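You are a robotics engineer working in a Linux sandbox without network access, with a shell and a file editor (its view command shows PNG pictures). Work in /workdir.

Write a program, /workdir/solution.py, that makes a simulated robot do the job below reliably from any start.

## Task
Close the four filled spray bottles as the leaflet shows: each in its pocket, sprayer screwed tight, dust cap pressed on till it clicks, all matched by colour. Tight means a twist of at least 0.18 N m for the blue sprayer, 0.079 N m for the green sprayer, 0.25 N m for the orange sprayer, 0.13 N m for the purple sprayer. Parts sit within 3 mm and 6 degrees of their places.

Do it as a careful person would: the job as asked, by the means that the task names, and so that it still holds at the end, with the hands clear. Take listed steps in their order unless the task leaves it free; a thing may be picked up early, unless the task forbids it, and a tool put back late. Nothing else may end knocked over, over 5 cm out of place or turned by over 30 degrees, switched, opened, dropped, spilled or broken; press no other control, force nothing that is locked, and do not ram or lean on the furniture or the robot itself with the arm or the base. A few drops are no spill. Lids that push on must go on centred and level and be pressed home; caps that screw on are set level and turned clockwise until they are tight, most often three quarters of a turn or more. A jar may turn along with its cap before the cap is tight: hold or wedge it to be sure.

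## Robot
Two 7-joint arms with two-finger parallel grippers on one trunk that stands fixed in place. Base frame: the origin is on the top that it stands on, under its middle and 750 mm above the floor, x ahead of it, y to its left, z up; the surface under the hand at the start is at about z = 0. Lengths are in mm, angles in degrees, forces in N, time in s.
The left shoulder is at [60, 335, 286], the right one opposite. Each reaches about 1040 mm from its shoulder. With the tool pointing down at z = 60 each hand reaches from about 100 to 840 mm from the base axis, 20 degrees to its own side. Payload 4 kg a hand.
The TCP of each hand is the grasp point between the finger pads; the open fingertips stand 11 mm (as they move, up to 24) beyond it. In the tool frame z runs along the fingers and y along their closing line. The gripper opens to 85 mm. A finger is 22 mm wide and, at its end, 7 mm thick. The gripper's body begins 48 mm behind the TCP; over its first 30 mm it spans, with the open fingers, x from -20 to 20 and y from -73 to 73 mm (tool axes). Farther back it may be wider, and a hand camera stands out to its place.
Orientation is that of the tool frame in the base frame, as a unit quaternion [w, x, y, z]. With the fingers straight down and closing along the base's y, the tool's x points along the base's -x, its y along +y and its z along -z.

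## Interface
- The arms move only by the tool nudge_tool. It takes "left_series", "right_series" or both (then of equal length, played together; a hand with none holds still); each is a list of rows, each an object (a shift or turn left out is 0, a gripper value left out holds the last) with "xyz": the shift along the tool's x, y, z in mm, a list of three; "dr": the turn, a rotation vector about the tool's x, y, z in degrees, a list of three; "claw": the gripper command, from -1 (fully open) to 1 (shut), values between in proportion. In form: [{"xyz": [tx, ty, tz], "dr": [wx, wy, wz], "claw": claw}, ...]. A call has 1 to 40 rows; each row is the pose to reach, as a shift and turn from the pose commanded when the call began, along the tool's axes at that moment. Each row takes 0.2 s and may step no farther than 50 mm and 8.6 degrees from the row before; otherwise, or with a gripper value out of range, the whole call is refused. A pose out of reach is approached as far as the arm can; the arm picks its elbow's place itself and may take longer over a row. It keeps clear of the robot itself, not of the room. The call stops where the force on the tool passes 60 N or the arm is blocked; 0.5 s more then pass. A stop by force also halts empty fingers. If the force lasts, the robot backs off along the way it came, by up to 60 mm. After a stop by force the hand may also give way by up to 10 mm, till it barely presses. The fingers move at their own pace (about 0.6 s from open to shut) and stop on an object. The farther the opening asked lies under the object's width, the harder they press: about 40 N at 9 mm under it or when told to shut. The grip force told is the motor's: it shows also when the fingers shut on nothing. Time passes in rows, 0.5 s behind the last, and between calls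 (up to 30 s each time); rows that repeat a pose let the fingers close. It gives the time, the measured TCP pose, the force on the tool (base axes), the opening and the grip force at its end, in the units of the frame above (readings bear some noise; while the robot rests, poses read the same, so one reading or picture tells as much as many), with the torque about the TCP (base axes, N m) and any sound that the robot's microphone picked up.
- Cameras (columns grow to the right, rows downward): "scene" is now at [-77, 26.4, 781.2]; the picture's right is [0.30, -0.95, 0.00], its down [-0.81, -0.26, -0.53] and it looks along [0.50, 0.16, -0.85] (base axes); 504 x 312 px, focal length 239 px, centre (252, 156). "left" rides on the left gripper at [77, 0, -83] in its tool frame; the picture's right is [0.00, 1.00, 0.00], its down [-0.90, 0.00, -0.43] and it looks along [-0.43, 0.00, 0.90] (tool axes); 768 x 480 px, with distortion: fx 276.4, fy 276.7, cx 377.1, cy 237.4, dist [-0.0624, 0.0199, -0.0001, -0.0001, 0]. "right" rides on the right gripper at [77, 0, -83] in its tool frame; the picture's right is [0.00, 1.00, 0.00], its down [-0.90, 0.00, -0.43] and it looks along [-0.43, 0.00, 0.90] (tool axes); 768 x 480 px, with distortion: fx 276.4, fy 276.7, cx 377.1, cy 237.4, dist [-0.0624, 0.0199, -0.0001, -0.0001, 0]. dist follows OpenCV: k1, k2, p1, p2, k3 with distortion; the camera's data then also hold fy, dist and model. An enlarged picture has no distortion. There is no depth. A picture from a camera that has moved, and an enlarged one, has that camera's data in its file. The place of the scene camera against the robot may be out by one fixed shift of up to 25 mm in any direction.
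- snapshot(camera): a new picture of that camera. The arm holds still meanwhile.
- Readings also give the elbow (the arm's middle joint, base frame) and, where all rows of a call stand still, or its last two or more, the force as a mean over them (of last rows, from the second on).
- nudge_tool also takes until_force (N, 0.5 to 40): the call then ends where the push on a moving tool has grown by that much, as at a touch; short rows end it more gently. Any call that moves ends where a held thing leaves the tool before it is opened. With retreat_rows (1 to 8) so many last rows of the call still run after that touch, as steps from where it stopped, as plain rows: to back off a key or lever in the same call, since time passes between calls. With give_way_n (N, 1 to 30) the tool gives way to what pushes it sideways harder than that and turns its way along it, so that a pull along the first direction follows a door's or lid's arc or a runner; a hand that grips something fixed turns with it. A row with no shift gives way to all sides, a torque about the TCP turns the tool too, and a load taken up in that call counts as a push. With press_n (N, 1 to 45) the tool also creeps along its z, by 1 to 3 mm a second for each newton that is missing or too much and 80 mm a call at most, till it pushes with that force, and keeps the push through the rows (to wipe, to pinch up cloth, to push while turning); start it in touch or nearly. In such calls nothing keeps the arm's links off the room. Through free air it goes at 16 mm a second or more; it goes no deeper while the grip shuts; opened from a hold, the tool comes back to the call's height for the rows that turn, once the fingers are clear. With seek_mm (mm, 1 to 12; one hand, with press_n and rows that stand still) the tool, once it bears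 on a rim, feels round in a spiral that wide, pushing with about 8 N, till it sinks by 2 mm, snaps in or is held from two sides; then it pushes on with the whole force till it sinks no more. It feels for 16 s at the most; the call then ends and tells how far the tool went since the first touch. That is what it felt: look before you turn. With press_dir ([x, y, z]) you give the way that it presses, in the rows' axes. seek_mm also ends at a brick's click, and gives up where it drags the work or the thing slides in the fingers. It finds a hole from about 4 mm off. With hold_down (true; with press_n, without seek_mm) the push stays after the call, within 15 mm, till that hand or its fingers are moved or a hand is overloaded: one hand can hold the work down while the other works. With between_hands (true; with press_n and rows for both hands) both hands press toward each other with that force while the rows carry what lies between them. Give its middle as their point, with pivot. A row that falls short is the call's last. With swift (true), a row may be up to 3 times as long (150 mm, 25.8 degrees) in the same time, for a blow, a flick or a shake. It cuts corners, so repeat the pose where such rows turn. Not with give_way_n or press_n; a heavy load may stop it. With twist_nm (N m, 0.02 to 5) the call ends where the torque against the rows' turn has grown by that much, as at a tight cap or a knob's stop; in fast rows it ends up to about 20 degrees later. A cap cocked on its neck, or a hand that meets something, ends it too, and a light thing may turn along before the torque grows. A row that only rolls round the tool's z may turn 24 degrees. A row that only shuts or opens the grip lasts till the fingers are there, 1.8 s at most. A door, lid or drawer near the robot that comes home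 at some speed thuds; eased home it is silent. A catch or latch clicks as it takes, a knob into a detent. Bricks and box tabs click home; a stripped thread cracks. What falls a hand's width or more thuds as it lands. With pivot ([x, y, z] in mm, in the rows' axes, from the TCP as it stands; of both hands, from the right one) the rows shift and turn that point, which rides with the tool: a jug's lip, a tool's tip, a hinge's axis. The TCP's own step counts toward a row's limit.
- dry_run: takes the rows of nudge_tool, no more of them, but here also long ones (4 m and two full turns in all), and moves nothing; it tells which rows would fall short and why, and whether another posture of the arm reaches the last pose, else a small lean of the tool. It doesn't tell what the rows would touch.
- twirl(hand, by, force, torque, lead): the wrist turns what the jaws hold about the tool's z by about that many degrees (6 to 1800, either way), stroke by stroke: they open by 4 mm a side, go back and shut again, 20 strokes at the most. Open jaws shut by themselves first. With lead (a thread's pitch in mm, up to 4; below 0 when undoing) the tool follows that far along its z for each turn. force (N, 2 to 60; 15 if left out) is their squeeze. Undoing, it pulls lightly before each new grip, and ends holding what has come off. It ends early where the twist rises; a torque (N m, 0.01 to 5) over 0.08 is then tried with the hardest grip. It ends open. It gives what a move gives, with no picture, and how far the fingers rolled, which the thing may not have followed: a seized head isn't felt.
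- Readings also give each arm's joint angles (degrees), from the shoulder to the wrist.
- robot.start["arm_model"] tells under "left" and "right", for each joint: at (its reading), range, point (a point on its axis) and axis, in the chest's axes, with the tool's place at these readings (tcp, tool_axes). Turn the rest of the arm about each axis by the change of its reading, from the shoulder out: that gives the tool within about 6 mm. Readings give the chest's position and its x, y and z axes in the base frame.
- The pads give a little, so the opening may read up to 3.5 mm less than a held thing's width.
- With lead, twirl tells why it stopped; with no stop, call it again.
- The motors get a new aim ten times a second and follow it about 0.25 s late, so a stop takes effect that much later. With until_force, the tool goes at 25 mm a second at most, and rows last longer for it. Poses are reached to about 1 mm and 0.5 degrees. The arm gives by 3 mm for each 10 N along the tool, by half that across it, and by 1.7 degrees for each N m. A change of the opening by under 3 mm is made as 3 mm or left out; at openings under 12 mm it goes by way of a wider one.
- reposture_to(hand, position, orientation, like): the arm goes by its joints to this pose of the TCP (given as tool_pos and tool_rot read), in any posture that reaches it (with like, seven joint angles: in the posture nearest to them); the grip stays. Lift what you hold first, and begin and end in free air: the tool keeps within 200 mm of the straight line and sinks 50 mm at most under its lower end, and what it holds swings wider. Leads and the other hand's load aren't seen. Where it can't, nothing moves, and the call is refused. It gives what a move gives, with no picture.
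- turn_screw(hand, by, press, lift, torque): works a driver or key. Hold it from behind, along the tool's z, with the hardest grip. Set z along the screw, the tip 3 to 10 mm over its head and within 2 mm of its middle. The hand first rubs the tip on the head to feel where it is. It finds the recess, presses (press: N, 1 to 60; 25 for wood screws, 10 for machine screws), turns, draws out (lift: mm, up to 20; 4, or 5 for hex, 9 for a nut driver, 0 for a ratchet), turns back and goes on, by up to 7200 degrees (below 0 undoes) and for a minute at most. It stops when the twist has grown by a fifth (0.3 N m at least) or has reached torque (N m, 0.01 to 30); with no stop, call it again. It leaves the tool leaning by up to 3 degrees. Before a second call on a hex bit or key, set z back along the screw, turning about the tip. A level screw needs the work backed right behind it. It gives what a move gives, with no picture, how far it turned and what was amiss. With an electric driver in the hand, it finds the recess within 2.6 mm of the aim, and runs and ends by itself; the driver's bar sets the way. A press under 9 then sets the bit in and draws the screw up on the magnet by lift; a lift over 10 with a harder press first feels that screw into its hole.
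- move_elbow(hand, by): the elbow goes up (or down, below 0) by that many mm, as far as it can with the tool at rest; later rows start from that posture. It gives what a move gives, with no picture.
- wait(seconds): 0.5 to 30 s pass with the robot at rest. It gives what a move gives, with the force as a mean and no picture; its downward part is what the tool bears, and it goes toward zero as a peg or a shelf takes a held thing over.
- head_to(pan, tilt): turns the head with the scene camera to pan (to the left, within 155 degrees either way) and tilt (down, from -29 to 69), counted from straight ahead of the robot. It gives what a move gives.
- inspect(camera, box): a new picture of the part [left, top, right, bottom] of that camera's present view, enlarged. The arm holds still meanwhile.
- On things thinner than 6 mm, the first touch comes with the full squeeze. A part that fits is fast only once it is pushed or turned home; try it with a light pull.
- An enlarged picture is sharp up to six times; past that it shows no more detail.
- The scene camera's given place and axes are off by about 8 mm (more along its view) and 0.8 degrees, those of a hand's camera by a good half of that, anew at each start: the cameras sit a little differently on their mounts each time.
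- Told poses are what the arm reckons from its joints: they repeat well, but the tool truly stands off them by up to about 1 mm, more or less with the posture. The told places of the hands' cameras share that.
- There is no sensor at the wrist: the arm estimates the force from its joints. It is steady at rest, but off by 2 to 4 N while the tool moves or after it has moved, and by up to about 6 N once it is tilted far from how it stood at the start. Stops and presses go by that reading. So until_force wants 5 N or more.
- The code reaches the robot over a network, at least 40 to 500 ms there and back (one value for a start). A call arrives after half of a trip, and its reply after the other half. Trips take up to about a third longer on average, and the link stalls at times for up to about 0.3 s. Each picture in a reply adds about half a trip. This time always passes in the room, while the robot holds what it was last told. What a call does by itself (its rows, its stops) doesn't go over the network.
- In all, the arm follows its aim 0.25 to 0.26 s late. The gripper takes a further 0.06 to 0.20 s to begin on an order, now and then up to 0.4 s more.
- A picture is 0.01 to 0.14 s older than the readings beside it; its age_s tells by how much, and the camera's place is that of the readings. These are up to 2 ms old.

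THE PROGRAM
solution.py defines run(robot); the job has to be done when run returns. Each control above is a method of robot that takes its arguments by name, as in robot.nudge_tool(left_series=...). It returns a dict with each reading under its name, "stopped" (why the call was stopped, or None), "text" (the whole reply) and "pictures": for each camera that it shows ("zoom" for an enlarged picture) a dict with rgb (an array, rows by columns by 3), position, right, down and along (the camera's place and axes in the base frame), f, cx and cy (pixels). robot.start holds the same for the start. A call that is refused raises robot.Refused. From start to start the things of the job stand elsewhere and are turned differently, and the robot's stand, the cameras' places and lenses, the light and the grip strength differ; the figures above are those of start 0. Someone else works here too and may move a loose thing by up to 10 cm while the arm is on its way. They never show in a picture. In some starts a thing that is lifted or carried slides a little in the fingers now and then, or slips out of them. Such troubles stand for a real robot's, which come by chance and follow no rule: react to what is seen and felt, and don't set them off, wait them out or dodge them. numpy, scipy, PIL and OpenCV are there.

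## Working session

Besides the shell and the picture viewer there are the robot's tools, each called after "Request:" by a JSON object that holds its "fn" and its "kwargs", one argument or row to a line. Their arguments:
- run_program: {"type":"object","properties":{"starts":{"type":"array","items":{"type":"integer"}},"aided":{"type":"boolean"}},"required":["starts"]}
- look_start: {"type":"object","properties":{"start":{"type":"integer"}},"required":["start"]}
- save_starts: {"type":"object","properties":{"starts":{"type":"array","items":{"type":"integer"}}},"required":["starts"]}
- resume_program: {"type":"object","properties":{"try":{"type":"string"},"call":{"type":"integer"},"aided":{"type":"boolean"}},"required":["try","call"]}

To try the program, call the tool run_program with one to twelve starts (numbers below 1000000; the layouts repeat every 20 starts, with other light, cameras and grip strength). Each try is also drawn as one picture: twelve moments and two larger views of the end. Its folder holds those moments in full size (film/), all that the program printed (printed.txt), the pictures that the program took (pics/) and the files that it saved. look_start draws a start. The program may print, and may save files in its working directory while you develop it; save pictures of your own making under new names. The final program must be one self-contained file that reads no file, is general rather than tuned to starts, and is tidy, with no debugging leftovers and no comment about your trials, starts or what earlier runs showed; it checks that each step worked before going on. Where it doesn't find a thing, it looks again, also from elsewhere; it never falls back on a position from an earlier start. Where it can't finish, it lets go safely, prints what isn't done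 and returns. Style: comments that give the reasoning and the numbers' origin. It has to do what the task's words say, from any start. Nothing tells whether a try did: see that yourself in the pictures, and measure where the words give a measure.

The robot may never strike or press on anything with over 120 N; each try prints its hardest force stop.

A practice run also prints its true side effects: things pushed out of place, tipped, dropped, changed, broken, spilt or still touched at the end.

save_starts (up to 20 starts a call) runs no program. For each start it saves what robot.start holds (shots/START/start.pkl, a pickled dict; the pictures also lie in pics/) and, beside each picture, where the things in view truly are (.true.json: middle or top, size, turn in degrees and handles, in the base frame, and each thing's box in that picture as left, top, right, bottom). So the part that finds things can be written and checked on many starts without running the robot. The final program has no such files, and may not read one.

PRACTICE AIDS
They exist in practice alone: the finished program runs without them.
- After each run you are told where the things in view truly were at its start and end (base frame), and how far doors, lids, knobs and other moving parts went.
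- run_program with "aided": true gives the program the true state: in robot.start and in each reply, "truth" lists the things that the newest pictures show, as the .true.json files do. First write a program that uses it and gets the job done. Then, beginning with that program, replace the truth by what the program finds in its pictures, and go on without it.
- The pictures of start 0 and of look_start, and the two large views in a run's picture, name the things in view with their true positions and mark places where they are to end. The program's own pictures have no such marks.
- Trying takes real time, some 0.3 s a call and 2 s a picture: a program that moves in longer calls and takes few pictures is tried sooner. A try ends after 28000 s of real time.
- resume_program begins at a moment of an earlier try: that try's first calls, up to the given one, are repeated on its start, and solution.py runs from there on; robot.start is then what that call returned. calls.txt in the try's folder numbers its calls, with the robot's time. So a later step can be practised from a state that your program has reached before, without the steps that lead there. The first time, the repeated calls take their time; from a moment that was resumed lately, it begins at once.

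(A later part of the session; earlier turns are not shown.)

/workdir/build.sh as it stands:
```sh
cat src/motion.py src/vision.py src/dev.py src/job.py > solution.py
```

Request:
{"fn": "run_program", "kwargs": {
  "starts": [0,2,4,7,9,12,15,17],
  "aided": true
}}

```text
start 0: the program ran to its end; ended at 229 s after 146 calls; force stops 0; side effects: none; picture: runs/023_start0/film.png
truly, at the start (base frame, mm): fresh cleaner bottle middle [300.0, 75.0, 48.0], turned 4.0 degrees; mint cleaner bottle middle [397.0, 81.0, 48.0], turned 44.0 degrees; orange cleaner bottle middle [303.0, 15.0, 48.0], turned 84.0 degrees; lavender cleaner bottle middle [401.0, 21.0, 48.0], turned 124.0 degrees; blue sprayer middle [308.0, 376.0, 57.0], turned -80.0 degrees; blue dust cap middle [250.0, 416.0, 96.0], turned 10.0 degrees; green sprayer middle [406.0, 393.0, 57.0], turned -80.0 degrees; green dust cap middle [299.0, 425.0, 96.0], turned 10.0 degrees; orange sprayer middle [259.0, 367.0, 57.0], turned -80.0 degrees; orange dust cap middle [348.0, 434.0, 96.0], turned 10.0 degrees; purple sprayer middle [357.0, 384.0, 57.0], turned -80.0 degrees; purple dust cap middle [397.0, 442.0, 96.0], turned 10.0 degrees; filled bottle tray middle [350.0, 48.0, 6.0], turned -86.0 degrees; green sprayer button middle [406.0, 393.0, 114.0], slid to -0.0 (shut 0.0, open 6.0); purple sprayer button middle [357.0, 384.0, 114.0], slid to -0.0 (shut 0.0, open 6.0); blue sprayer button middle [308.0, 376.0, 114.0], slid to -0.0 (shut 0.0, open 6.0)
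truly, at the end (base frame, mm): fresh cleaner bottle middle [300.0, 75.0, 48.0], turned 4.0 degrees; mint cleaner bottle middle [397.0, 81.0, 48.0], turned 44.0 degrees; orange cleaner bottle middle [303.0, 15.0, 48.0], turned 84.0 degrees; lavender cleaner bottle middle [401.0, 21.0, 48.0], turned 124.0 degrees; blue sprayer middle [327.0, 293.0, 32.0], turned 139.0 degrees; blue dust cap middle [236.0, 305.0, 10.0], turned 89.0 degrees; green sprayer middle [309.0, 218.0, 41.0], turned -159.0 degrees; green dust cap middle [299.0, 424.0, 96.0], turned 10.0 degrees; orange sprayer middle [257.0, 370.0, 57.0], turned -80.0 degrees; purple sprayer middle [267.0, 293.0, 55.0], turned 58.0 degrees; purple dust cap middle [398.0, 442.0, 96.0], turned 10.0 degrees; orange sprayer button middle [257.0, 370.0, 114.0], slid to -0.0 (shut 0.0, open 6.0); green sprayer button middle [288.0, 271.0, 41.0], slid to -0.0 (shut 0.0, open 6.0); capping block middle [302.0, 220.0, 15.0], turned -90.0 degrees; purple sprayer button middle [264.0, 249.0, 19.0], slid to -0.0 (shut 0.0, open 6.0); blue sprayer button middle [309.0, 344.0, 15.0], slid to -0.0 (shut 0.0, open 6.0)
truly, parts that move: green sprayer button slides from 0 (shut) to 6 (open) mm: -0 at the start, -0 to -0 on the way, -0 at the end; purple sprayer button slides from 0 (shut) to 6 (open) mm: -0 at the start, -0 to -0 on the way, -0 at the end; blue sprayer button slides from 0 (shut) to 6 (open) mm: -0 at the start, -0 to -0 on the way, -0 at the end; orange sprayer button slides from 0 (shut) to 6 (open) mm: -0 at the start, -0 to -0 on the way, -0 at the end; black spray button slides from 0 (shut) to 6 (open) mm: -0 at the start, -0 to -0 on the way, -0 at the end

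start 2: the program ran to its end; ended at 228 s after 137 calls; force stops 0; side effects: none; picture: runs/023_start2/film.png
truly, at the start (base frame, mm): fresh cleaner bottle middle [330.0, 56.0, 48.0], turned 12.0 degrees; mint cleaner bottle middle [425.0, 76.0, 48.0], turned 52.0 degrees; orange cleaner bottle middle [342.0, -3.0, 48.0], turned 92.0 degrees; lavender cleaner bottle middle [437.0, 17.0, 48.0], turned 132.0 degrees; blue sprayer middle [315.0, 388.0, 57.0], turned -83.0 degrees; blue dust cap middle [260.0, 432.0, 96.0], turned 7.0 degrees; green sprayer middle [415.0, 400.0, 57.0], turned -83.0 degrees; green dust cap middle [309.0, 438.0, 96.0], turned 7.0 degrees; orange sprayer middle [266.0, 382.0, 57.0], turned -83.0 degrees; orange dust cap middle [359.0, 444.0, 96.0], turned 7.0 degrees; purple sprayer middle [365.0, 394.0, 57.0], turned -83.0 degrees; purple dust cap middle [409.0, 450.0, 96.0], turned 7.0 degrees; purple sprayer button middle [365.0, 394.0, 114.0], slid to -0.0 (shut 0.0, open 6.0); filled bottle tray middle [383.0, 37.0, 6.0], turned -78.0 degrees; green sprayer button middle [415.0, 400.0, 114.0], slid to -0.0 (shut 0.0, open 6.0); blue sprayer button middle [315.0, 388.0, 114.0], slid to -0.0 (shut 0.0, open 6.0)
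truly, at the end (base frame, mm): fresh cleaner bottle middle [330.0, 56.0, 48.0], turned 12.0 degrees; mint cleaner bottle middle [425.0, 76.0, 48.0], turned 52.0 degrees; orange cleaner bottle middle [342.0, -3.0, 48.0], turned 92.0 degrees; lavender cleaner bottle middle [437.0, 17.0, 48.0], turned 132.0 degrees; blue sprayer middle [319.0, 388.0, 57.0], turned -84.0 degrees; blue dust cap middle [260.0, 431.0, 96.0], turned 7.0 degrees; green sprayer middle [573.0, 211.0, 11.0], turned 9.0 degrees; orange sprayer middle [258.0, 373.0, 59.0], turned -110.0 degrees; orange dust cap middle [360.0, 443.0, 96.0], turned 8.0 degrees; purple sprayer middle [365.0, 389.0, 82.0], turned -57.0 degrees; purple dust cap middle [408.0, 450.0, 96.0], turned 7.0 degrees; blue sprayer button middle [319.0, 388.0, 114.0], slid to -0.0 (shut 0.0, open 6.0); orange sprayer button middle [268.0, 385.0, 114.0], slid to -0.0 (shut 0.0, open 6.0); purple sprayer button middle [370.0, 336.0, 103.0], slid to -0.0 (shut 0.0, open 6.0); sprayer rack middle [337.0, 416.0, 43.0], turned -83.0 degrees; dust cap middle [395.0, -248.0, 112.0], turned 40.0 degrees
truly, parts that move: purple sprayer button slides from 0 (shut) to 6 (open) mm: -0 at the start, -0 to -0 on the way, -0 at the end; green sprayer button slides from 0 (shut) to 6 (open) mm: -0 at the start, -0 to -0 on the way, -0 at the end; blue sprayer button slides from 0 (shut) to 6 (open) mm: -0 at the start, -0 to -0 on the way, -0 at the end; orange sprayer button slides from 0 (shut) to 6 (open) mm: -0 at the start, -0 to -0 on the way, -0 at the end; black spray button slides from 0 (shut) to 6 (open) mm: -0 at the start, -0 to -0 on the way, -0 at the end

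start 4: the program ran to its end; ended at 188 s after 150 calls; force stops 0; side effects: none; picture: runs/023_start4/film.png
truly, at the start (base frame, mm): fresh cleaner bottle middle [286.0, 115.0, 48.0], turned 3.0 degrees; mint cleaner bottle middle [384.0, 121.0, 48.0], turned 43.0 degrees; orange cleaner bottle middle [290.0, 55.0, 48.0], turned 83.0 degrees; lavender cleaner bottle middle [387.0, 61.0, 48.0], turned 123.0 degrees; blue sprayer middle [259.0, 459.0, 57.0], turned -84.0 degrees; blue dust cap middle [204.0, 504.0, 96.0], turned 6.0 degrees; green sprayer middle [358.0, 469.0, 57.0], turned -84.0 degrees; green dust cap middle [254.0, 509.0, 96.0], turned 6.0 degrees; orange sprayer middle [209.0, 454.0, 57.0], turned -84.0 degrees; orange dust cap middle [304.0, 514.0, 96.0], turned 6.0 degrees; purple sprayer middle [309.0, 464.0, 57.0], turned -84.0 degrees; purple dust cap middle [354.0, 519.0, 96.0], turned 6.0 degrees; green sprayer button middle [358.0, 469.0, 114.0], slid to -0.0 (shut 0.0, open 6.0); purple sprayer button middle [309.0, 464.0, 114.0], slid to -0.0 (shut 0.0, open 6.0); blue sprayer button middle [259.0, 459.0, 114.0], slid to -0.0 (shut 0.0, open 6.0); orange sprayer button middle [209.0, 454.0, 114.0], slid to -0.0 (shut 0.0, open 6.0)
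truly, at the end (base frame, mm): fresh cleaner bottle middle [286.0, 115.0, 48.0], turned 3.0 degrees; mint cleaner bottle middle [384.0, 121.0, 48.0], turned 43.0 degrees; orange cleaner bottle middle [290.0, 55.0, 48.0], turned 83.0 degrees; lavender cleaner bottle middle [387.0, 61.0, 48.0], turned 123.0 degrees; blue sprayer middle [255.0, 462.0, 57.0], turned -80.0 degrees; blue dust cap middle [204.0, 504.0, 96.0], turned 5.0 degrees; green sprayer middle [363.0, 466.0, 57.0], turned -82.0 degrees; orange sprayer middle [208.0, 452.0, 83.0], turned -56.0 degrees; orange dust cap middle [394.0, 660.0, 6.0], turned 90.0 degrees; purple sprayer middle [304.0, 468.0, 57.0], turned -88.0 degrees; purple dust cap middle [324.0, 465.0, 96.0], turned 3.0 degrees; blue sprayer button middle [255.0, 462.0, 114.0], slid to -0.0 (shut 0.0, open 6.0); purple sprayer button middle [304.0, 468.0, 114.0], slid to -0.0 (shut 0.0, open 6.0); orange sprayer button middle [178.0, 409.0, 104.0], slid to -0.0 (shut 0.0, open 6.0); green sprayer button middle [363.0, 466.0, 114.0], slid to -0.0 (shut 0.0, open 6.0); sprayer rack middle [281.0, 486.0, 43.0], turned -84.0 degrees
truly, parts that move: green sprayer button slides from 0 (shut) to 6 (open) mm: -0 at the start, -0 to -0 on the way, -0 at the end; purple sprayer button slides from 0 (shut) to 6 (open) mm: -0 at the start, -0 to -0 on the way, -0 at the end; blue sprayer button slides from 0 (shut) to 6 (open) mm: -0 at the start, -0 to -0 on the way, -0 at the end; orange sprayer button slides from 0 (shut) to 6 (open) mm: -0 at the start, -0 to -0 on the way, -0 at the end; black spray button slides from 0 (shut) to 6 (open) mm: -0 at the start, -0 to -0 on the way, -0 at the end; white spray button slides from 0 (shut)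 to 6 (open) mm: -0 at the start, -0 to -0 on the way, -0 at the end

start 7: the program ran to its end; ended at 211 s after 152 calls; force stops 0; side effects: none; picture: runs/023_start7/film.png
truly, at the start (base frame, mm): fresh cleaner bottle middle [327.0, 100.0, 48.0], turned -3.0 degrees; mint cleaner bottle middle [425.0, 95.0, 48.0], turned 37.0 degrees; orange cleaner bottle middle [325.0, 40.0, 48.0], turned 77.0 degrees; lavender cleaner bottle middle [422.0, 35.0, 48.0], turned 117.0 degrees; blue sprayer middle [310.0, 439.0, 57.0], turned -72.0 degrees; blue dust cap middle [247.0, 471.0, 96.0], turned 18.0 degrees; green sprayer middle [405.0, 471.0, 57.0], turned -72.0 degrees; green dust cap middle [295.0, 486.0, 96.0], turned 18.0 degrees; orange sprayer middle [263.0, 423.0, 57.0], turned -72.0 degrees; orange dust cap middle [342.0, 502.0, 96.0], turned 18.0 degrees; purple sprayer middle [358.0, 455.0, 57.0], turned -72.0 degrees; purple dust cap middle [390.0, 518.0, 96.0], turned 18.0 degrees; green sprayer button middle [405.0, 471.0, 114.0], slid to -0.0 (shut 0.0, open 6.0); purple sprayer button middle [358.0, 455.0, 114.0], slid to -0.0 (shut 0.0, open 6.0); blue sprayer button middle [310.0, 439.0, 114.0], slid to -0.0 (shut 0.0, open 6.0); orange sprayer button middle [263.0, 423.0, 114.0], slid to -0.0 (shut 0.0, open 6.0)
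truly, at the end (base frame, mm): fresh cleaner bottle middle [327.0, 100.0, 48.0], turned -3.0 degrees; mint cleaner bottle middle [425.0, 95.0, 48.0], turned 37.0 degrees; orange cleaner bottle middle [325.0, 40.0, 48.0], turned 77.0 degrees; lavender cleaner bottle middle [422.0, 35.0, 48.0], turned 117.0 degrees; blue sprayer middle [206.0, 653.0, 11.0], turned 81.0 degrees; blue dust cap middle [266.0, 439.0, 96.0], turned 18.0 degrees; green sprayer middle [404.0, 474.0, 57.0], turned -72.0 degrees; green dust cap middle [311.0, 247.0, 44.0], turned 18.0 degrees; orange sprayer middle [251.0, 406.0, 23.0], turned -41.0 degrees; orange dust cap middle [342.0, 502.0, 96.0], turned 18.0 degrees; purple sprayer middle [364.0, 378.0, 11.0], turned 70.0 degrees; purple dust cap middle [315.0, 368.0, 10.0], turned 157.0 degrees; green sprayer button middle [404.0, 474.0, 114.0], slid to -0.0 (shut 0.0, open 6.0); orange sprayer button middle [269.0, 353.0, 35.0], slid to -0.0 (shut 0.0, open 6.0); sprayer rack middle [326.0, 471.0, 43.0], turned -72.0 degrees; purple sprayer button middle [311.0, 398.0, 11.0], slid to -0.0 (shut 0.0, open 6.0)
truly, parts that move: green sprayer button slides from 0 (shut) to 6 (open) mm: -0 at the start, -0 to -0 on the way, -0 at the end; purple sprayer button slides from 0 (shut) to 6 (open) mm: -0 at the start, -0 to -0 on the way, -0 at the end; blue sprayer button slides from 0 (shut) to 6 (open) mm: -0 at the start, -0 to -0 on the way, -0 at the end; orange sprayer button slides from 0 (shut) to 6 (open) mm: -0 at the start, -0 to -0 on the way, -0 at the end; black spray button slides from 0 (shut) to 6 (open) mm: -0 at the start, -0 to -0 on the way, -0 at the end

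start 9: the program ran to its end; ended at 185 s after 129 calls; force stops 0; side effects: none; picture: runs/023_start9/film.png
truly, at the start (base frame, mm): fresh cleaner bottle middle [330.0, 113.0, 48.0], turned 6.0 degrees; mint cleaner bottle middle [427.0, 124.0, 48.0], turned 46.0 degrees; orange cleaner bottle middle [337.0, 53.0, 48.0], turned 86.0 degrees; lavender cleaner bottle middle [434.0, 64.0, 48.0], turned 126.0 degrees; blue sprayer middle [297.0, 451.0, 57.0], turned -97.0 degrees; green sprayer middle [396.0, 438.0, 57.0], turned -97.0 degrees; orange sprayer middle [247.0, 457.0, 57.0], turned -97.0 degrees; orange dust cap middle [353.0, 494.0, 96.0], turned -7.0 degrees; purple sprayer middle [346.0, 444.0, 57.0], turned -97.0 degrees; purple dust cap middle [402.0, 487.0, 96.0], turned -7.0 degrees; green sprayer button middle [396.0, 438.0, 114.0], slid to -0.0 (shut 0.0, open 6.0); purple sprayer button middle [346.0, 444.0, 114.0], slid to -0.0 (shut 0.0, open 6.0); dust cap middle [395.0, -198.0, 112.0], turned 40.0 degrees; black spray button middle [395.0, -198.0, 113.0], slid to -0.0 (shut 0.0, open 6.0); filled bottle tray middle [382.0, 89.0, 6.0], turned -84.0 degrees; sprayer rack middle [325.0, 472.0, 43.0], turned -97.0 degrees
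truly, at the end (base frame, mm): fresh cleaner bottle middle [330.0, 113.0, 48.0], turned 6.0 degrees; mint cleaner bottle middle [427.0, 124.0, 48.0], turned 46.0 degrees; orange cleaner bottle middle [337.0, 53.0, 48.0], turned 86.0 degrees; lavender cleaner bottle middle [434.0, 64.0, 48.0], turned 126.0 degrees; blue sprayer middle [297.0, 449.0, 57.0], turned -98.0 degrees; blue dust cap middle [254.0, 507.0, 96.0], turned -7.0 degrees; green sprayer middle [520.0, 306.0, 11.0], turned -5.0 degrees; orange sprayer middle [246.0, 454.0, 57.0], turned -100.0 degrees; orange dust cap middle [352.0, 494.0, 96.0], turned -7.0 degrees; purple sprayer middle [346.0, 444.0, 57.0], turned -98.0 degrees; orange sprayer button middle [246.0, 454.0, 114.0], slid to -0.0 (shut 0.0, open 6.0); blue sprayer button middle [297.0, 449.0, 114.0], slid to -0.0 (shut 0.0, open 6.0); purple sprayer button middle [346.0, 444.0, 114.0], slid to -0.0 (shut 0.0, open 6.0); sprayer rack middle [325.0, 472.0, 43.0], turned -97.0 degrees; dust cap middle [395.0, -198.0, 112.0], turned 40.0 degrees; black spray button middle [395.0, -198.0, 113.0], slid to -0.0 (shut 0.0, open 6.0)
truly, parts that move: green sprayer button slides from 0 (shut) to 6 (open) mm: -0 at the start, -0 to -0 on the way, -0 at the end; purple sprayer button slides from 0 (shut) to 6 (open) mm: -0 at the start, -0 to -0 on the way, -0 at the end; black spray button slides from 0 (shut) to 6 (open) mm: -0 at the start, -0 to -0 on the way, -0 at the end; white spray button slides from 0 (shut) to 6 (open) mm: -0 at the start, -0 to -0 on the way, -0 at the end; orange sprayer button slides from 0 (shut) to 6 (open) mm: -0 at the start, -0 to -0 on the way, -0 at the end; blue sprayer button slides from 0 (shut) to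 6 (open) mm: -0 at the start, -0 to -0 on the way, -0 at the end

start 12: the program ran to its end; ended at 237 s after 142 calls; force stops 0; side effects: none; picture: runs/023_start12/film.png
truly, at the start (base frame, mm): fresh cleaner bottle middle [302.0, 60.0, 48.0], turned 5.0 degrees; mint cleaner bottle middle [399.0, 68.0, 48.0], turned 45.0 degrees; orange cleaner bottle middle [306.0, 0.0, 48.0], turned 85.0 degrees; lavender cleaner bottle middle [404.0, 8.0, 48.0], turned 125.0 degrees; blue sprayer middle [312.0, 420.0, 57.0], turned -93.0 degrees; blue dust cap middle [265.0, 473.0, 96.0], turned -3.0 degrees; green sprayer middle [412.0, 415.0, 57.0], turned -93.0 degrees; green dust cap middle [315.0, 470.0, 96.0], turned -3.0 degrees; orange sprayer middle [262.0, 423.0, 57.0], turned -93.0 degrees; orange dust cap middle [365.0, 468.0, 96.0], turned -3.0 degrees; purple sprayer middle [362.0, 418.0, 57.0], turned -93.0 degrees; purple dust cap middle [415.0, 465.0, 96.0], turned -3.0 degrees; green sprayer button middle [412.0, 415.0, 114.0], slid to -0.0 (shut 0.0, open 6.0); purple sprayer button middle [362.0, 418.0, 114.0], slid to -0.0 (shut 0.0, open 6.0); blue sprayer button middle [312.0, 420.0, 114.0], slid to -0.0 (shut 0.0, open 6.0); orange sprayer button middle [262.0, 423.0, 114.0], slid to -0.0 (shut 0.0, open 6.0)
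truly, at the end (base frame, mm): fresh cleaner bottle middle [302.0, 60.0, 48.0], turned 5.0 degrees; mint cleaner bottle middle [399.0, 68.0, 48.0], turned 45.0 degrees; orange cleaner bottle middle [306.0, 0.0, 48.0], turned 85.0 degrees; lavender cleaner bottle middle [404.0, 8.0, 48.0], turned 125.0 degrees; blue sprayer middle [315.0, 414.0, 79.0], turned -131.0 degrees; blue dust cap middle [296.0, 365.0, 14.0], turned -8.0 degrees; green sprayer middle [379.0, 318.0, 25.0], turned 14.0 degrees; green dust cap middle [315.0, 471.0, 96.0], turned -4.0 degrees; orange sprayer middle [262.0, 426.0, 57.0], turned -93.0 degrees; orange dust cap middle [316.0, 364.0, 14.0], turned -2.0 degrees; purple sprayer middle [362.0, 415.0, 57.0], turned -94.0 degrees; purple dust cap middle [244.0, 157.0, 44.0], turned -3.0 degrees; purple sprayer button middle [362.0, 415.0, 114.0], slid to -0.0 (shut 0.0, open 6.0); orange sprayer button middle [262.0, 426.0, 114.0], slid to -0.0 (shut 0.0, open 6.0); blue sprayer button middle [297.0, 459.0, 107.0], slid to -0.0 (shut 0.0, open 6.0); green sprayer button middle [386.0, 372.0, 9.0], slid to -0.0 (shut 0.0, open 6.0)
truly, parts that move: green sprayer button slides from 0 (shut) to 6 (open) mm: -0 at the start, -0 to -0 on the way, -0 at the end; purple sprayer button slides from 0 (shut) to 6 (open) mm: -0 at the start, -0 to -0 on the way, -0 at the end; blue sprayer button slides from 0 (shut) to 6 (open) mm: -0 at the start, -0 to -0 on the way, -0 at the end; orange sprayer button slides from 0 (shut) to 6 (open) mm: -0 at the start, -0 to -0 on the way, -0 at the end; black spray button slides from 0 (shut) to 6 (open) mm: -0 at the start, -0 to -0 on the way, -0 at the end

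start 15: the program ran to its end; ended at 218 s after 144 calls; force stops 0; side effects: none; picture: runs/023_start15/film.png
truly, at the start (base frame, mm): fresh cleaner bottle middle [303.0, 59.0, 48.0], turned -5.0 degrees; mint cleaner bottle middle [400.0, 51.0, 48.0], turned 35.0 degrees; orange cleaner bottle middle [298.0, -1.0, 48.0], turned 75.0 degrees; lavender cleaner bottle middle [395.0, -9.0, 48.0], turned 115.0 degrees; blue sprayer middle [321.0, 373.0, 57.0], turned -85.0 degrees; blue dust cap middle [267.0, 419.0, 96.0], turned 5.0 degrees; green sprayer middle [421.0, 381.0, 57.0], turned -85.0 degrees; green dust cap middle [317.0, 423.0, 96.0], turned 5.0 degrees; orange sprayer middle [271.0, 369.0, 57.0], turned -85.0 degrees; orange dust cap middle [367.0, 427.0, 96.0], turned 5.0 degrees; purple sprayer middle [371.0, 377.0, 57.0], turned -85.0 degrees; purple dust cap middle [417.0, 431.0, 96.0], turned 5.0 degrees; purple sprayer button middle [371.0, 377.0, 114.0], slid to -0.0 (shut 0.0, open 6.0); green sprayer button middle [421.0, 381.0, 114.0], slid to -0.0 (shut 0.0, open 6.0); blue sprayer button middle [321.0, 373.0, 114.0], slid to -0.0 (shut 0.0, open 6.0); orange sprayer button middle [271.0, 369.0, 114.0], slid to -0.0 (shut 0.0, open 6.0)
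truly, at the end (base frame, mm): fresh cleaner bottle middle [303.0, 59.0, 48.0], turned -5.0 degrees; mint cleaner bottle middle [400.0, 51.0, 48.0], turned 35.0 degrees; orange cleaner bottle middle [298.0, -1.0, 48.0], turned 75.0 degrees; lavender cleaner bottle middle [395.0, -9.0, 48.0], turned 115.0 degrees; blue sprayer middle [321.0, 369.0, 57.0], turned -87.0 degrees; blue dust cap middle [281.0, 388.0, 96.0], turned 5.0 degrees; green sprayer middle [418.0, 384.0, 57.0], turned -86.0 degrees; green dust cap middle [341.0, 180.0, 18.0], turned 32.0 degrees; orange sprayer middle [269.0, 296.0, 31.0], turned 56.0 degrees; orange dust cap middle [367.0, 427.0, 96.0], turned 5.0 degrees; purple sprayer middle [371.0, 377.0, 57.0], turned -86.0 degrees; purple dust cap middle [249.0, 117.0, 10.0], turned -122.0 degrees; blue sprayer button middle [321.0, 369.0, 114.0], slid to -0.0 (shut 0.0, open 6.0); purple sprayer button middle [371.0, 377.0, 114.0], slid to -0.0 (shut 0.0, open 6.0); green sprayer button middle [418.0, 384.0, 114.0], slid to -0.0 (shut 0.0, open 6.0); sprayer rack middle [344.0, 400.0, 43.0], turned -85.0 degrees
truly, parts that move: purple sprayer button slides from 0 (shut) to 6 (open) mm: -0 at the start, -0 to -0 on the way, -0 at the end; green sprayer button slides from 0 (shut) to 6 (open) mm: -0 at the start, -0 to -0 on the way, -0 at the end; blue sprayer button slides from 0 (shut) to 6 (open) mm: -0 at the start, -0 to -0 on the way, -0 at the end; orange sprayer button slides from 0 (shut) to 6 (open) mm: -0 at the start, -0 to -0 on the way, -0 at the end; black spray button slides from 0 (shut) to 6 (open) mm: -0 at the start, -0 to -0 on the way, -0 at the end

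start 17: the program ran to its end; ended at 211 s after 146 calls; force stops 0; side effects: none; picture: runs/023_start17/film.png
truly, at the start (base frame, mm): fresh cleaner bottle middle [336.0, 62.0, 48.0], turned 10.0 degrees; mint cleaner bottle middle [432.0, 79.0, 48.0], turned 50.0 degrees; orange cleaner bottle middle [347.0, 3.0, 48.0], turned 90.0 degrees; lavender cleaner bottle middle [443.0, 20.0, 48.0], turned 130.0 degrees; blue sprayer middle [297.0, 408.0, 57.0], turned -95.0 degrees; blue dust cap middle [251.0, 462.0, 96.0], turned -5.0 degrees; green sprayer middle [396.0, 400.0, 57.0], turned -95.0 degrees; green dust cap middle [301.0, 458.0, 96.0], turned -5.0 degrees; orange sprayer middle [247.0, 412.0, 57.0], turned -95.0 degrees; orange dust cap middle [350.0, 454.0, 96.0], turned -5.0 degrees; purple sprayer middle [347.0, 404.0, 57.0], turned -95.0 degrees; purple dust cap middle [400.0, 450.0, 96.0], turned -5.0 degrees; green sprayer button middle [396.0, 400.0, 114.0], slid to -0.0 (shut 0.0, open 6.0); purple sprayer button middle [347.0, 404.0, 114.0], slid to -0.0 (shut 0.0, open 6.0); blue sprayer button middle [297.0, 408.0, 114.0], slid to -0.0 (shut 0.0, open 6.0); filled bottle tray middle [389.0, 41.0, 6.0], turned -80.0 degrees
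truly, at the end (base frame, mm): fresh cleaner bottle middle [336.0, 62.0, 48.0], turned 10.0 degrees; mint cleaner bottle middle [432.0, 79.0, 48.0], turned 50.0 degrees; orange cleaner bottle middle [347.0, 3.0, 48.0], turned 90.0 degrees; lavender cleaner bottle middle [443.0, 20.0, 48.0], turned 130.0 degrees; blue sprayer middle [296.0, 408.0, 57.0], turned -94.0 degrees; blue dust cap middle [355.0, 279.0, 44.0], turned -4.0 degrees; green sprayer middle [400.0, 395.0, 57.0], turned -92.0 degrees; green dust cap middle [513.0, 127.0, 10.0], turned 33.0 degrees; orange sprayer middle [246.0, 411.0, 57.0], turned -95.0 degrees; orange dust cap middle [350.0, 453.0, 96.0], turned -4.0 degrees; purple sprayer middle [351.0, 401.0, 57.0], turned -87.0 degrees; purple dust cap middle [263.0, 184.0, 18.0], turned 46.0 degrees; purple sprayer button middle [351.0, 401.0, 114.0], slid to -0.0 (shut 0.0, open 6.0); dust cap middle [395.0, -248.0, 112.0], turned 40.0 degrees; capping block middle [302.0, 220.0, 15.0], turned -90.0 degrees; black spray button middle [395.0, -248.0, 113.0], slid to -0.0 (shut 0.0, open 6.0)
truly, parts that move: green sprayer button slides from 0 (shut) to 6 (open) mm: -0 at the start, -0 to -0 on the way, -0 at the end; purple sprayer button slides from 0 (shut) to 6 (open) mm: -0 at the start, -0 to -0 on the way, -0 at the end; blue sprayer button slides from 0 (shut) to 6 (open) mm: -0 at the start, -0 to -0 on the way, -0 at the end; orange sprayer button slides from 0 (shut) to 6 (open) mm: -0 at the start, -0 to -0 on the way, -0 at the end; black spray button slides from 0 (shut) to 6 (open) mm: -0 at the start, -0 to -0 on the way, -0 at the end
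```

```bash
cd /workdir/runs; cat 023_*/log.txt | grep -E "^(DROP|SETBACK)" | sed "s/'centre': //; s/'foot_top_z'.*//; s/'yaw': //; s/'tilt': /t/; s/\.0//g; s/DROP //" | awk '{$2="";print}' | sort -k1,1 -k2,2n | cut -c1-90; for d in 023_*; do grep -E "\] l n" $d/log.txt | sed 's/.* ey \([-0-9]*\).*/\1/' | sort -n | tail -1 | tr '\n' ' '; done; cd ..; sh build.sh
```

```text
SETBACK  blue the fingers met something beside the cap
SETBACK  green the fingers met something beside the cap
cap  0 [205. 504. 117.] {[204, 504, 96], 5, t0,
cap  0 [299. 424. 116.] {[299, 424, 96], 10, t0,
cap  0 [342. 502. 117.] {[342, 502, 96], 18, t0,
cap  0 [350. 453. 117.] {[350, 453, 96], -4, t0,
cap  0 [352. 492. 118.] {[352, 494, 96], -7, t0,
cap  0 [359. 444. 117.] {[360, 443, 96], 8, t0,
cap  0 [408. 450. 117.] {[408, 450, 96], 7, t0,
cap  1 [260. 431. 150.] {[260, 431, 96], 7, t0,
cap  1 [348. 433. 150.] {[330, 527, 10], 11, t90,
cap  1 [366. 427. 150.] {[367, 427, 96], 5, t0,
cap  1 [398. 441. 150.] {[398, 442, 96], 10, t0,
cap  1 [403. 486. 150.] {[402, 487, 96], -7, t0,
cap  2 [262. 454. 155.] {[420, 271, 14], 76, t180,
cap  2 [266. 438. 155.] {[266, 439, 96], 18, t0,
cap  2 [281. 386. 155.] {[281, 388, 96], 5, t0,
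cap  2 [287. 473. 155.] {[394, 660, 6], 90, t91,
cap  2 [309. 402. 155.] {[513, 127, 10], 33, t90,
cap  2 [310. 445. 155.] {[387, 399, 10], -97, t90,
cap  2 [315. 386. 155.] {[296, 419, 16], 178, t90,
cap  2 [326. 462. 154.] {[324, 465, 96], 3, t0,
cap  3 [294. 336. 161.] {[236, 305, 10], 89, t90,
cap  3 [301. 364. 160.] {[296, 365, 14], -8, t0,
cap  3 [314. 361. 160.] {[315, 364, 14], -3, t0,
cap  3 [327. 375. 160.] {[315, 368, 10], 157, t90,
cap  4 [245. 158. 169.] {[244, 157, 44], -3, t0,
cap  4 [274. 171. 171.] {[263, 184, 18], 46, t90,
cap  4 [291. 161. 170.] {[249, 117, 10], -122, t90,
cap  4 [313. 247. 170.] {[311, 247, 44], 18, t0,
cap  4 [329. 199. 169.] {[341, 180, 18], 32, t90,
cap  4 [356. 279. 171.] {[355, 279, 44], -4, t0,
sprayer  0 [246. 410. 117.] {[246, 411, 57], -95, t0,
sprayer  0 [296. 449. 117.] {[297, 450, 57], -98, t0,
sprayer  0 [297. 407. 117.] {[296, 408, 57], -94, t0,
sprayer  0 [314. 387. 117.] {[319, 388, 57], -83, t0,
sprayer  0 [345. 443. 117.] {[346, 444, 57], -98, t0,
sprayer  0 [361. 415. 117.] {[362, 416, 57], -94, t0,
sprayer  0 [370. 377. 117.] {[371, 377, 57], -86, t0,
sprayer  0 [396. 399. 117.] {[400, 395, 57], -92, t0,
sprayer  1 [209. 458. 138.] {[208, 452, 83], -56, t68,
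sprayer  1 [257. 370. 150.] {[257, 370, 57], -80, t0,
sprayer  1 [257. 463. 151.] {[258, 462, 57], -84, t0,
sprayer  1 [262. 424. 143.] {[262, 427, 57], -93, t0,
sprayer  1 [265. 385. 155.] {[258, 373, 59], -110, t16,
sprayer  1 [309. 467. 154.] {[304, 468, 57], -88, t0,
sprayer  1 [404. 473. 142.] {[404, 474, 57], -72, t0,
sprayer  1 [419. 384. 152.] {[418, 384, 57], -86, t0,
sprayer  2 [248. 456. 218.] {[246, 446, 71], -99, t41,
sprayer  2 [310. 439. 218.] {[206, 653, 11], 81, t90,
sprayer  2 [311. 418. 218.] {[315, 414, 78], -133, t58,
sprayer  2 [320. 372. 219.] {[321, 369, 57], -87, t0,
sprayer  2 [346. 402. 218.] {[351, 401, 57], -87, t0,
sprayer  2 [359. 468. 218.] {[363, 466, 57], -82, t0,
sprayer  2 [364. 393. 218.] {[365, 389, 82], -57, t69,
sprayer  3 [264. 365. 218.] {[251, 406, 23], -41, t78,
sprayer  3 [311. 343. 218.] {[363, 377, 11], 68, t90,
sprayer  3 [367. 334. 218.] {[520, 306, 11], -5, t90,
sprayer  3 [375. 298. 218.] {[379, 318, 25], 14, t106,
sprayer  4 [250. 263. 218.] {[269, 296, 31], 55, t106,
sprayer  4 [259. 164. 217.] {[267, 293, 55], 59, t129,
sprayer  4 [329. 162. 218.] {[310, 218, 41], -159, t90,
sprayer  4 [329. 261. 218.] {[326, 293, 32], 128, t107,
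sprayer  4 [336. 173. 217.] {[573, 211, 11], 9, t90,
370 421 386 416 397 471 429 418 
```

```bash
cd /workdir; ls; cat build.sh; wc -l src/*.py; cat src/motion.py
```

```text
all_truth.txt
build.sh
cal_t.py
calib0.npy
ev.py
ev2.py
hops.py
ih_t.py
lay.json
lay.py
lib0.py
m1.py
m2.py
m3.py
m4.py
mock.py
mont.py
old
pics
runs
shots
solution.py
src
start0
sub.py
t2.py
tl.py
tw.py
vt.py
vw.py
cat src/motion.py src/vision.py src/dev.py src/job.py > solution.py
   30 src/dev.py
   87 src/exp.py
  594 src/job.py
  132 src/motion.py
  167 src/vision.py
   19 src/x.py
   37 src/x_drop.py
    9 src/x_survey.py
 1075 total
from contextlib import suppress
from itertools import permutations

import cv2
import numpy as np
from scipy.ndimage import map_coordinates
from scipy.optimize import least_squares
from scipy.spatial.transform import Rotation

UP = np.array([0.0, 0.0, 1.0])
SHOULDER = {"left": np.array([60.0, 335.0, 286.0]), "right": np.array([60.0, -335.0, 286.0])}
WRIST = 310.0


def wrap(angle):
    return (angle + 180.0) % 360.0 - 180.0


def bearing(v):
    return float(np.degrees(np.arctan2(v[1], v[0])))


def toward(angle):
    return np.array([np.cos(np.radians(angle)), np.sin(np.radians(angle)), 0.0])


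def at(xy, z):
    return np.array([xy[0], xy[1], z], float)


def frame(heading, lean=0.0):
    """Tool axes with the camera toward `heading` and the wrist leaned that way too."""
    out, c, s = toward(heading), np.cos(np.radians(lean)), np.sin(np.radians(lean))
    x, z = c * out - s * UP, -s * out - c * UP
    return np.column_stack([x, np.cross(z, x), z])


def claw(width):
    return float(np.clip(1.0 - 2.0 * width / 85.0, -1.0, 1.0))


class Setback(Exception):
    """A step went wrong; the message says how."""


class Arm:
    def __init__(self, robot, side, readings):
        self.robot, self.side, self.readings = robot, side, readings
        self.snapped = False

    def read(self, name):
        return np.array(self.readings[f"{self.side}_{name}"], float)

    @property
    def pos(self):
        return self.read("tool_pos")

    @property
    def rot(self):
        return Rotation.from_quat(np.roll(self.read("tool_rot"), -1)).as_matrix()

    @property
    def width(self):
        return float(self.read("grip_width"))

    @property
    def twist(self):
        return float(-self.read("wrist_torque") @ self.rot[:, 2])

    @property
    def lean(self):
        return float(np.degrees(np.arcsin(-self.rot[2, 0])))

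    @property
    def heading(self):
        roll = self.read("joint angles")[6] * (1 if self.side == "right" else -1)
        near = bearing(self.pos - SHOULDER[self.side]) + roll
        return near + wrap(bearing(self.rot[:, 0]) - near)

    def play(self, rows, **options):
        try:
            reply = self.robot.nudge_tool(**{f"{self.side}_series": rows}, **options)
        except self.robot.Refused as why:
            raise Setback(f"a move was refused: {why}") from why
        self.readings.update(reply)
        LOG(self, rows, options, reply)  # dev
        self.snapped |= "snap" in reply["text"]
        touched = "as much as was asked" in (reply["stopped"] or "")
        if reply["stopped"] and not touched:
            raise Setback(reply["stopped"])
        return touched

    def press(self, force, rows=5):
        self.play([{}] * rows, press_n=force)

    def raise_elbow(self):
        wrist = self.pos - WRIST * self.rot[:, 2] - SHOULDER[self.side]
        if abs((self.read("elbow") - SHOULDER[self.side]) @ toward(bearing(wrist) + 90.0)) > 70.0:
            with suppress(self.robot.Refused):
                self.readings.update(self.robot.move_elbow(hand=self.side, by=100))
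            note("ELBOW", self.side, self.read("elbow"))  # dev

    def grip(self, width):
        self.play([{"claw": claw(width)}])
        return self.width

    def shift(self, by, rows=1, hold=0, **options):
        d = self.rot.T @ np.asarray(by, float)
        steps = list(range(1, rows + 1)) + [rows] * hold
        return self.play([{"xyz": (d * k / rows).tolist()} for k in steps], **options)

    def go(self, pos, heading=None, lean=None, width=None, step=40.0, hold=1, **options):
        pos = np.asarray(pos, float)
        goal = np.array([self.heading if heading is None else heading, self.lean if lean is None else lean])
        while True:
            far = np.linalg.norm(pos - self.pos) > 40.0 or abs(goal[0] - self.heading) > 30.0
            if far and self.side == "left":
                self.raise_elbow()
            p0, r0, a0 = self.pos, self.rot, np.array([self.heading, self.lean])
            way, turn = np.linalg.norm(pos - p0), np.linalg.norm(goal - a0)
            n = max(1, int(np.ceil(way / step)), int(np.ceil(turn / 7.5)))
            pieces = max(n / 36.0, turn / 100.0, way / 70.0 * (self.side == "left" and self.read("joint angles")[0] < -25.0))
            most = int(np.ceil(n / np.ceil(pieces)))
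            rows = []
            for k in range(1, most + 1):
                dr = Rotation.from_matrix(r0.T @ frame(*(a0 + (goal - a0) * k / n))).as_rotvec(degrees=True)
                rows.append({"xyz": (r0.T @ (pos - p0) * k / n).tolist(), "dr": dr.tolist()})
                if width is not None:
                    rows[-1]["claw"] = claw(width)
            touched = self.play(rows + rows[-1:] * (hold if n == most else 1), **options)
            if n == most or touched:
                return touched
```

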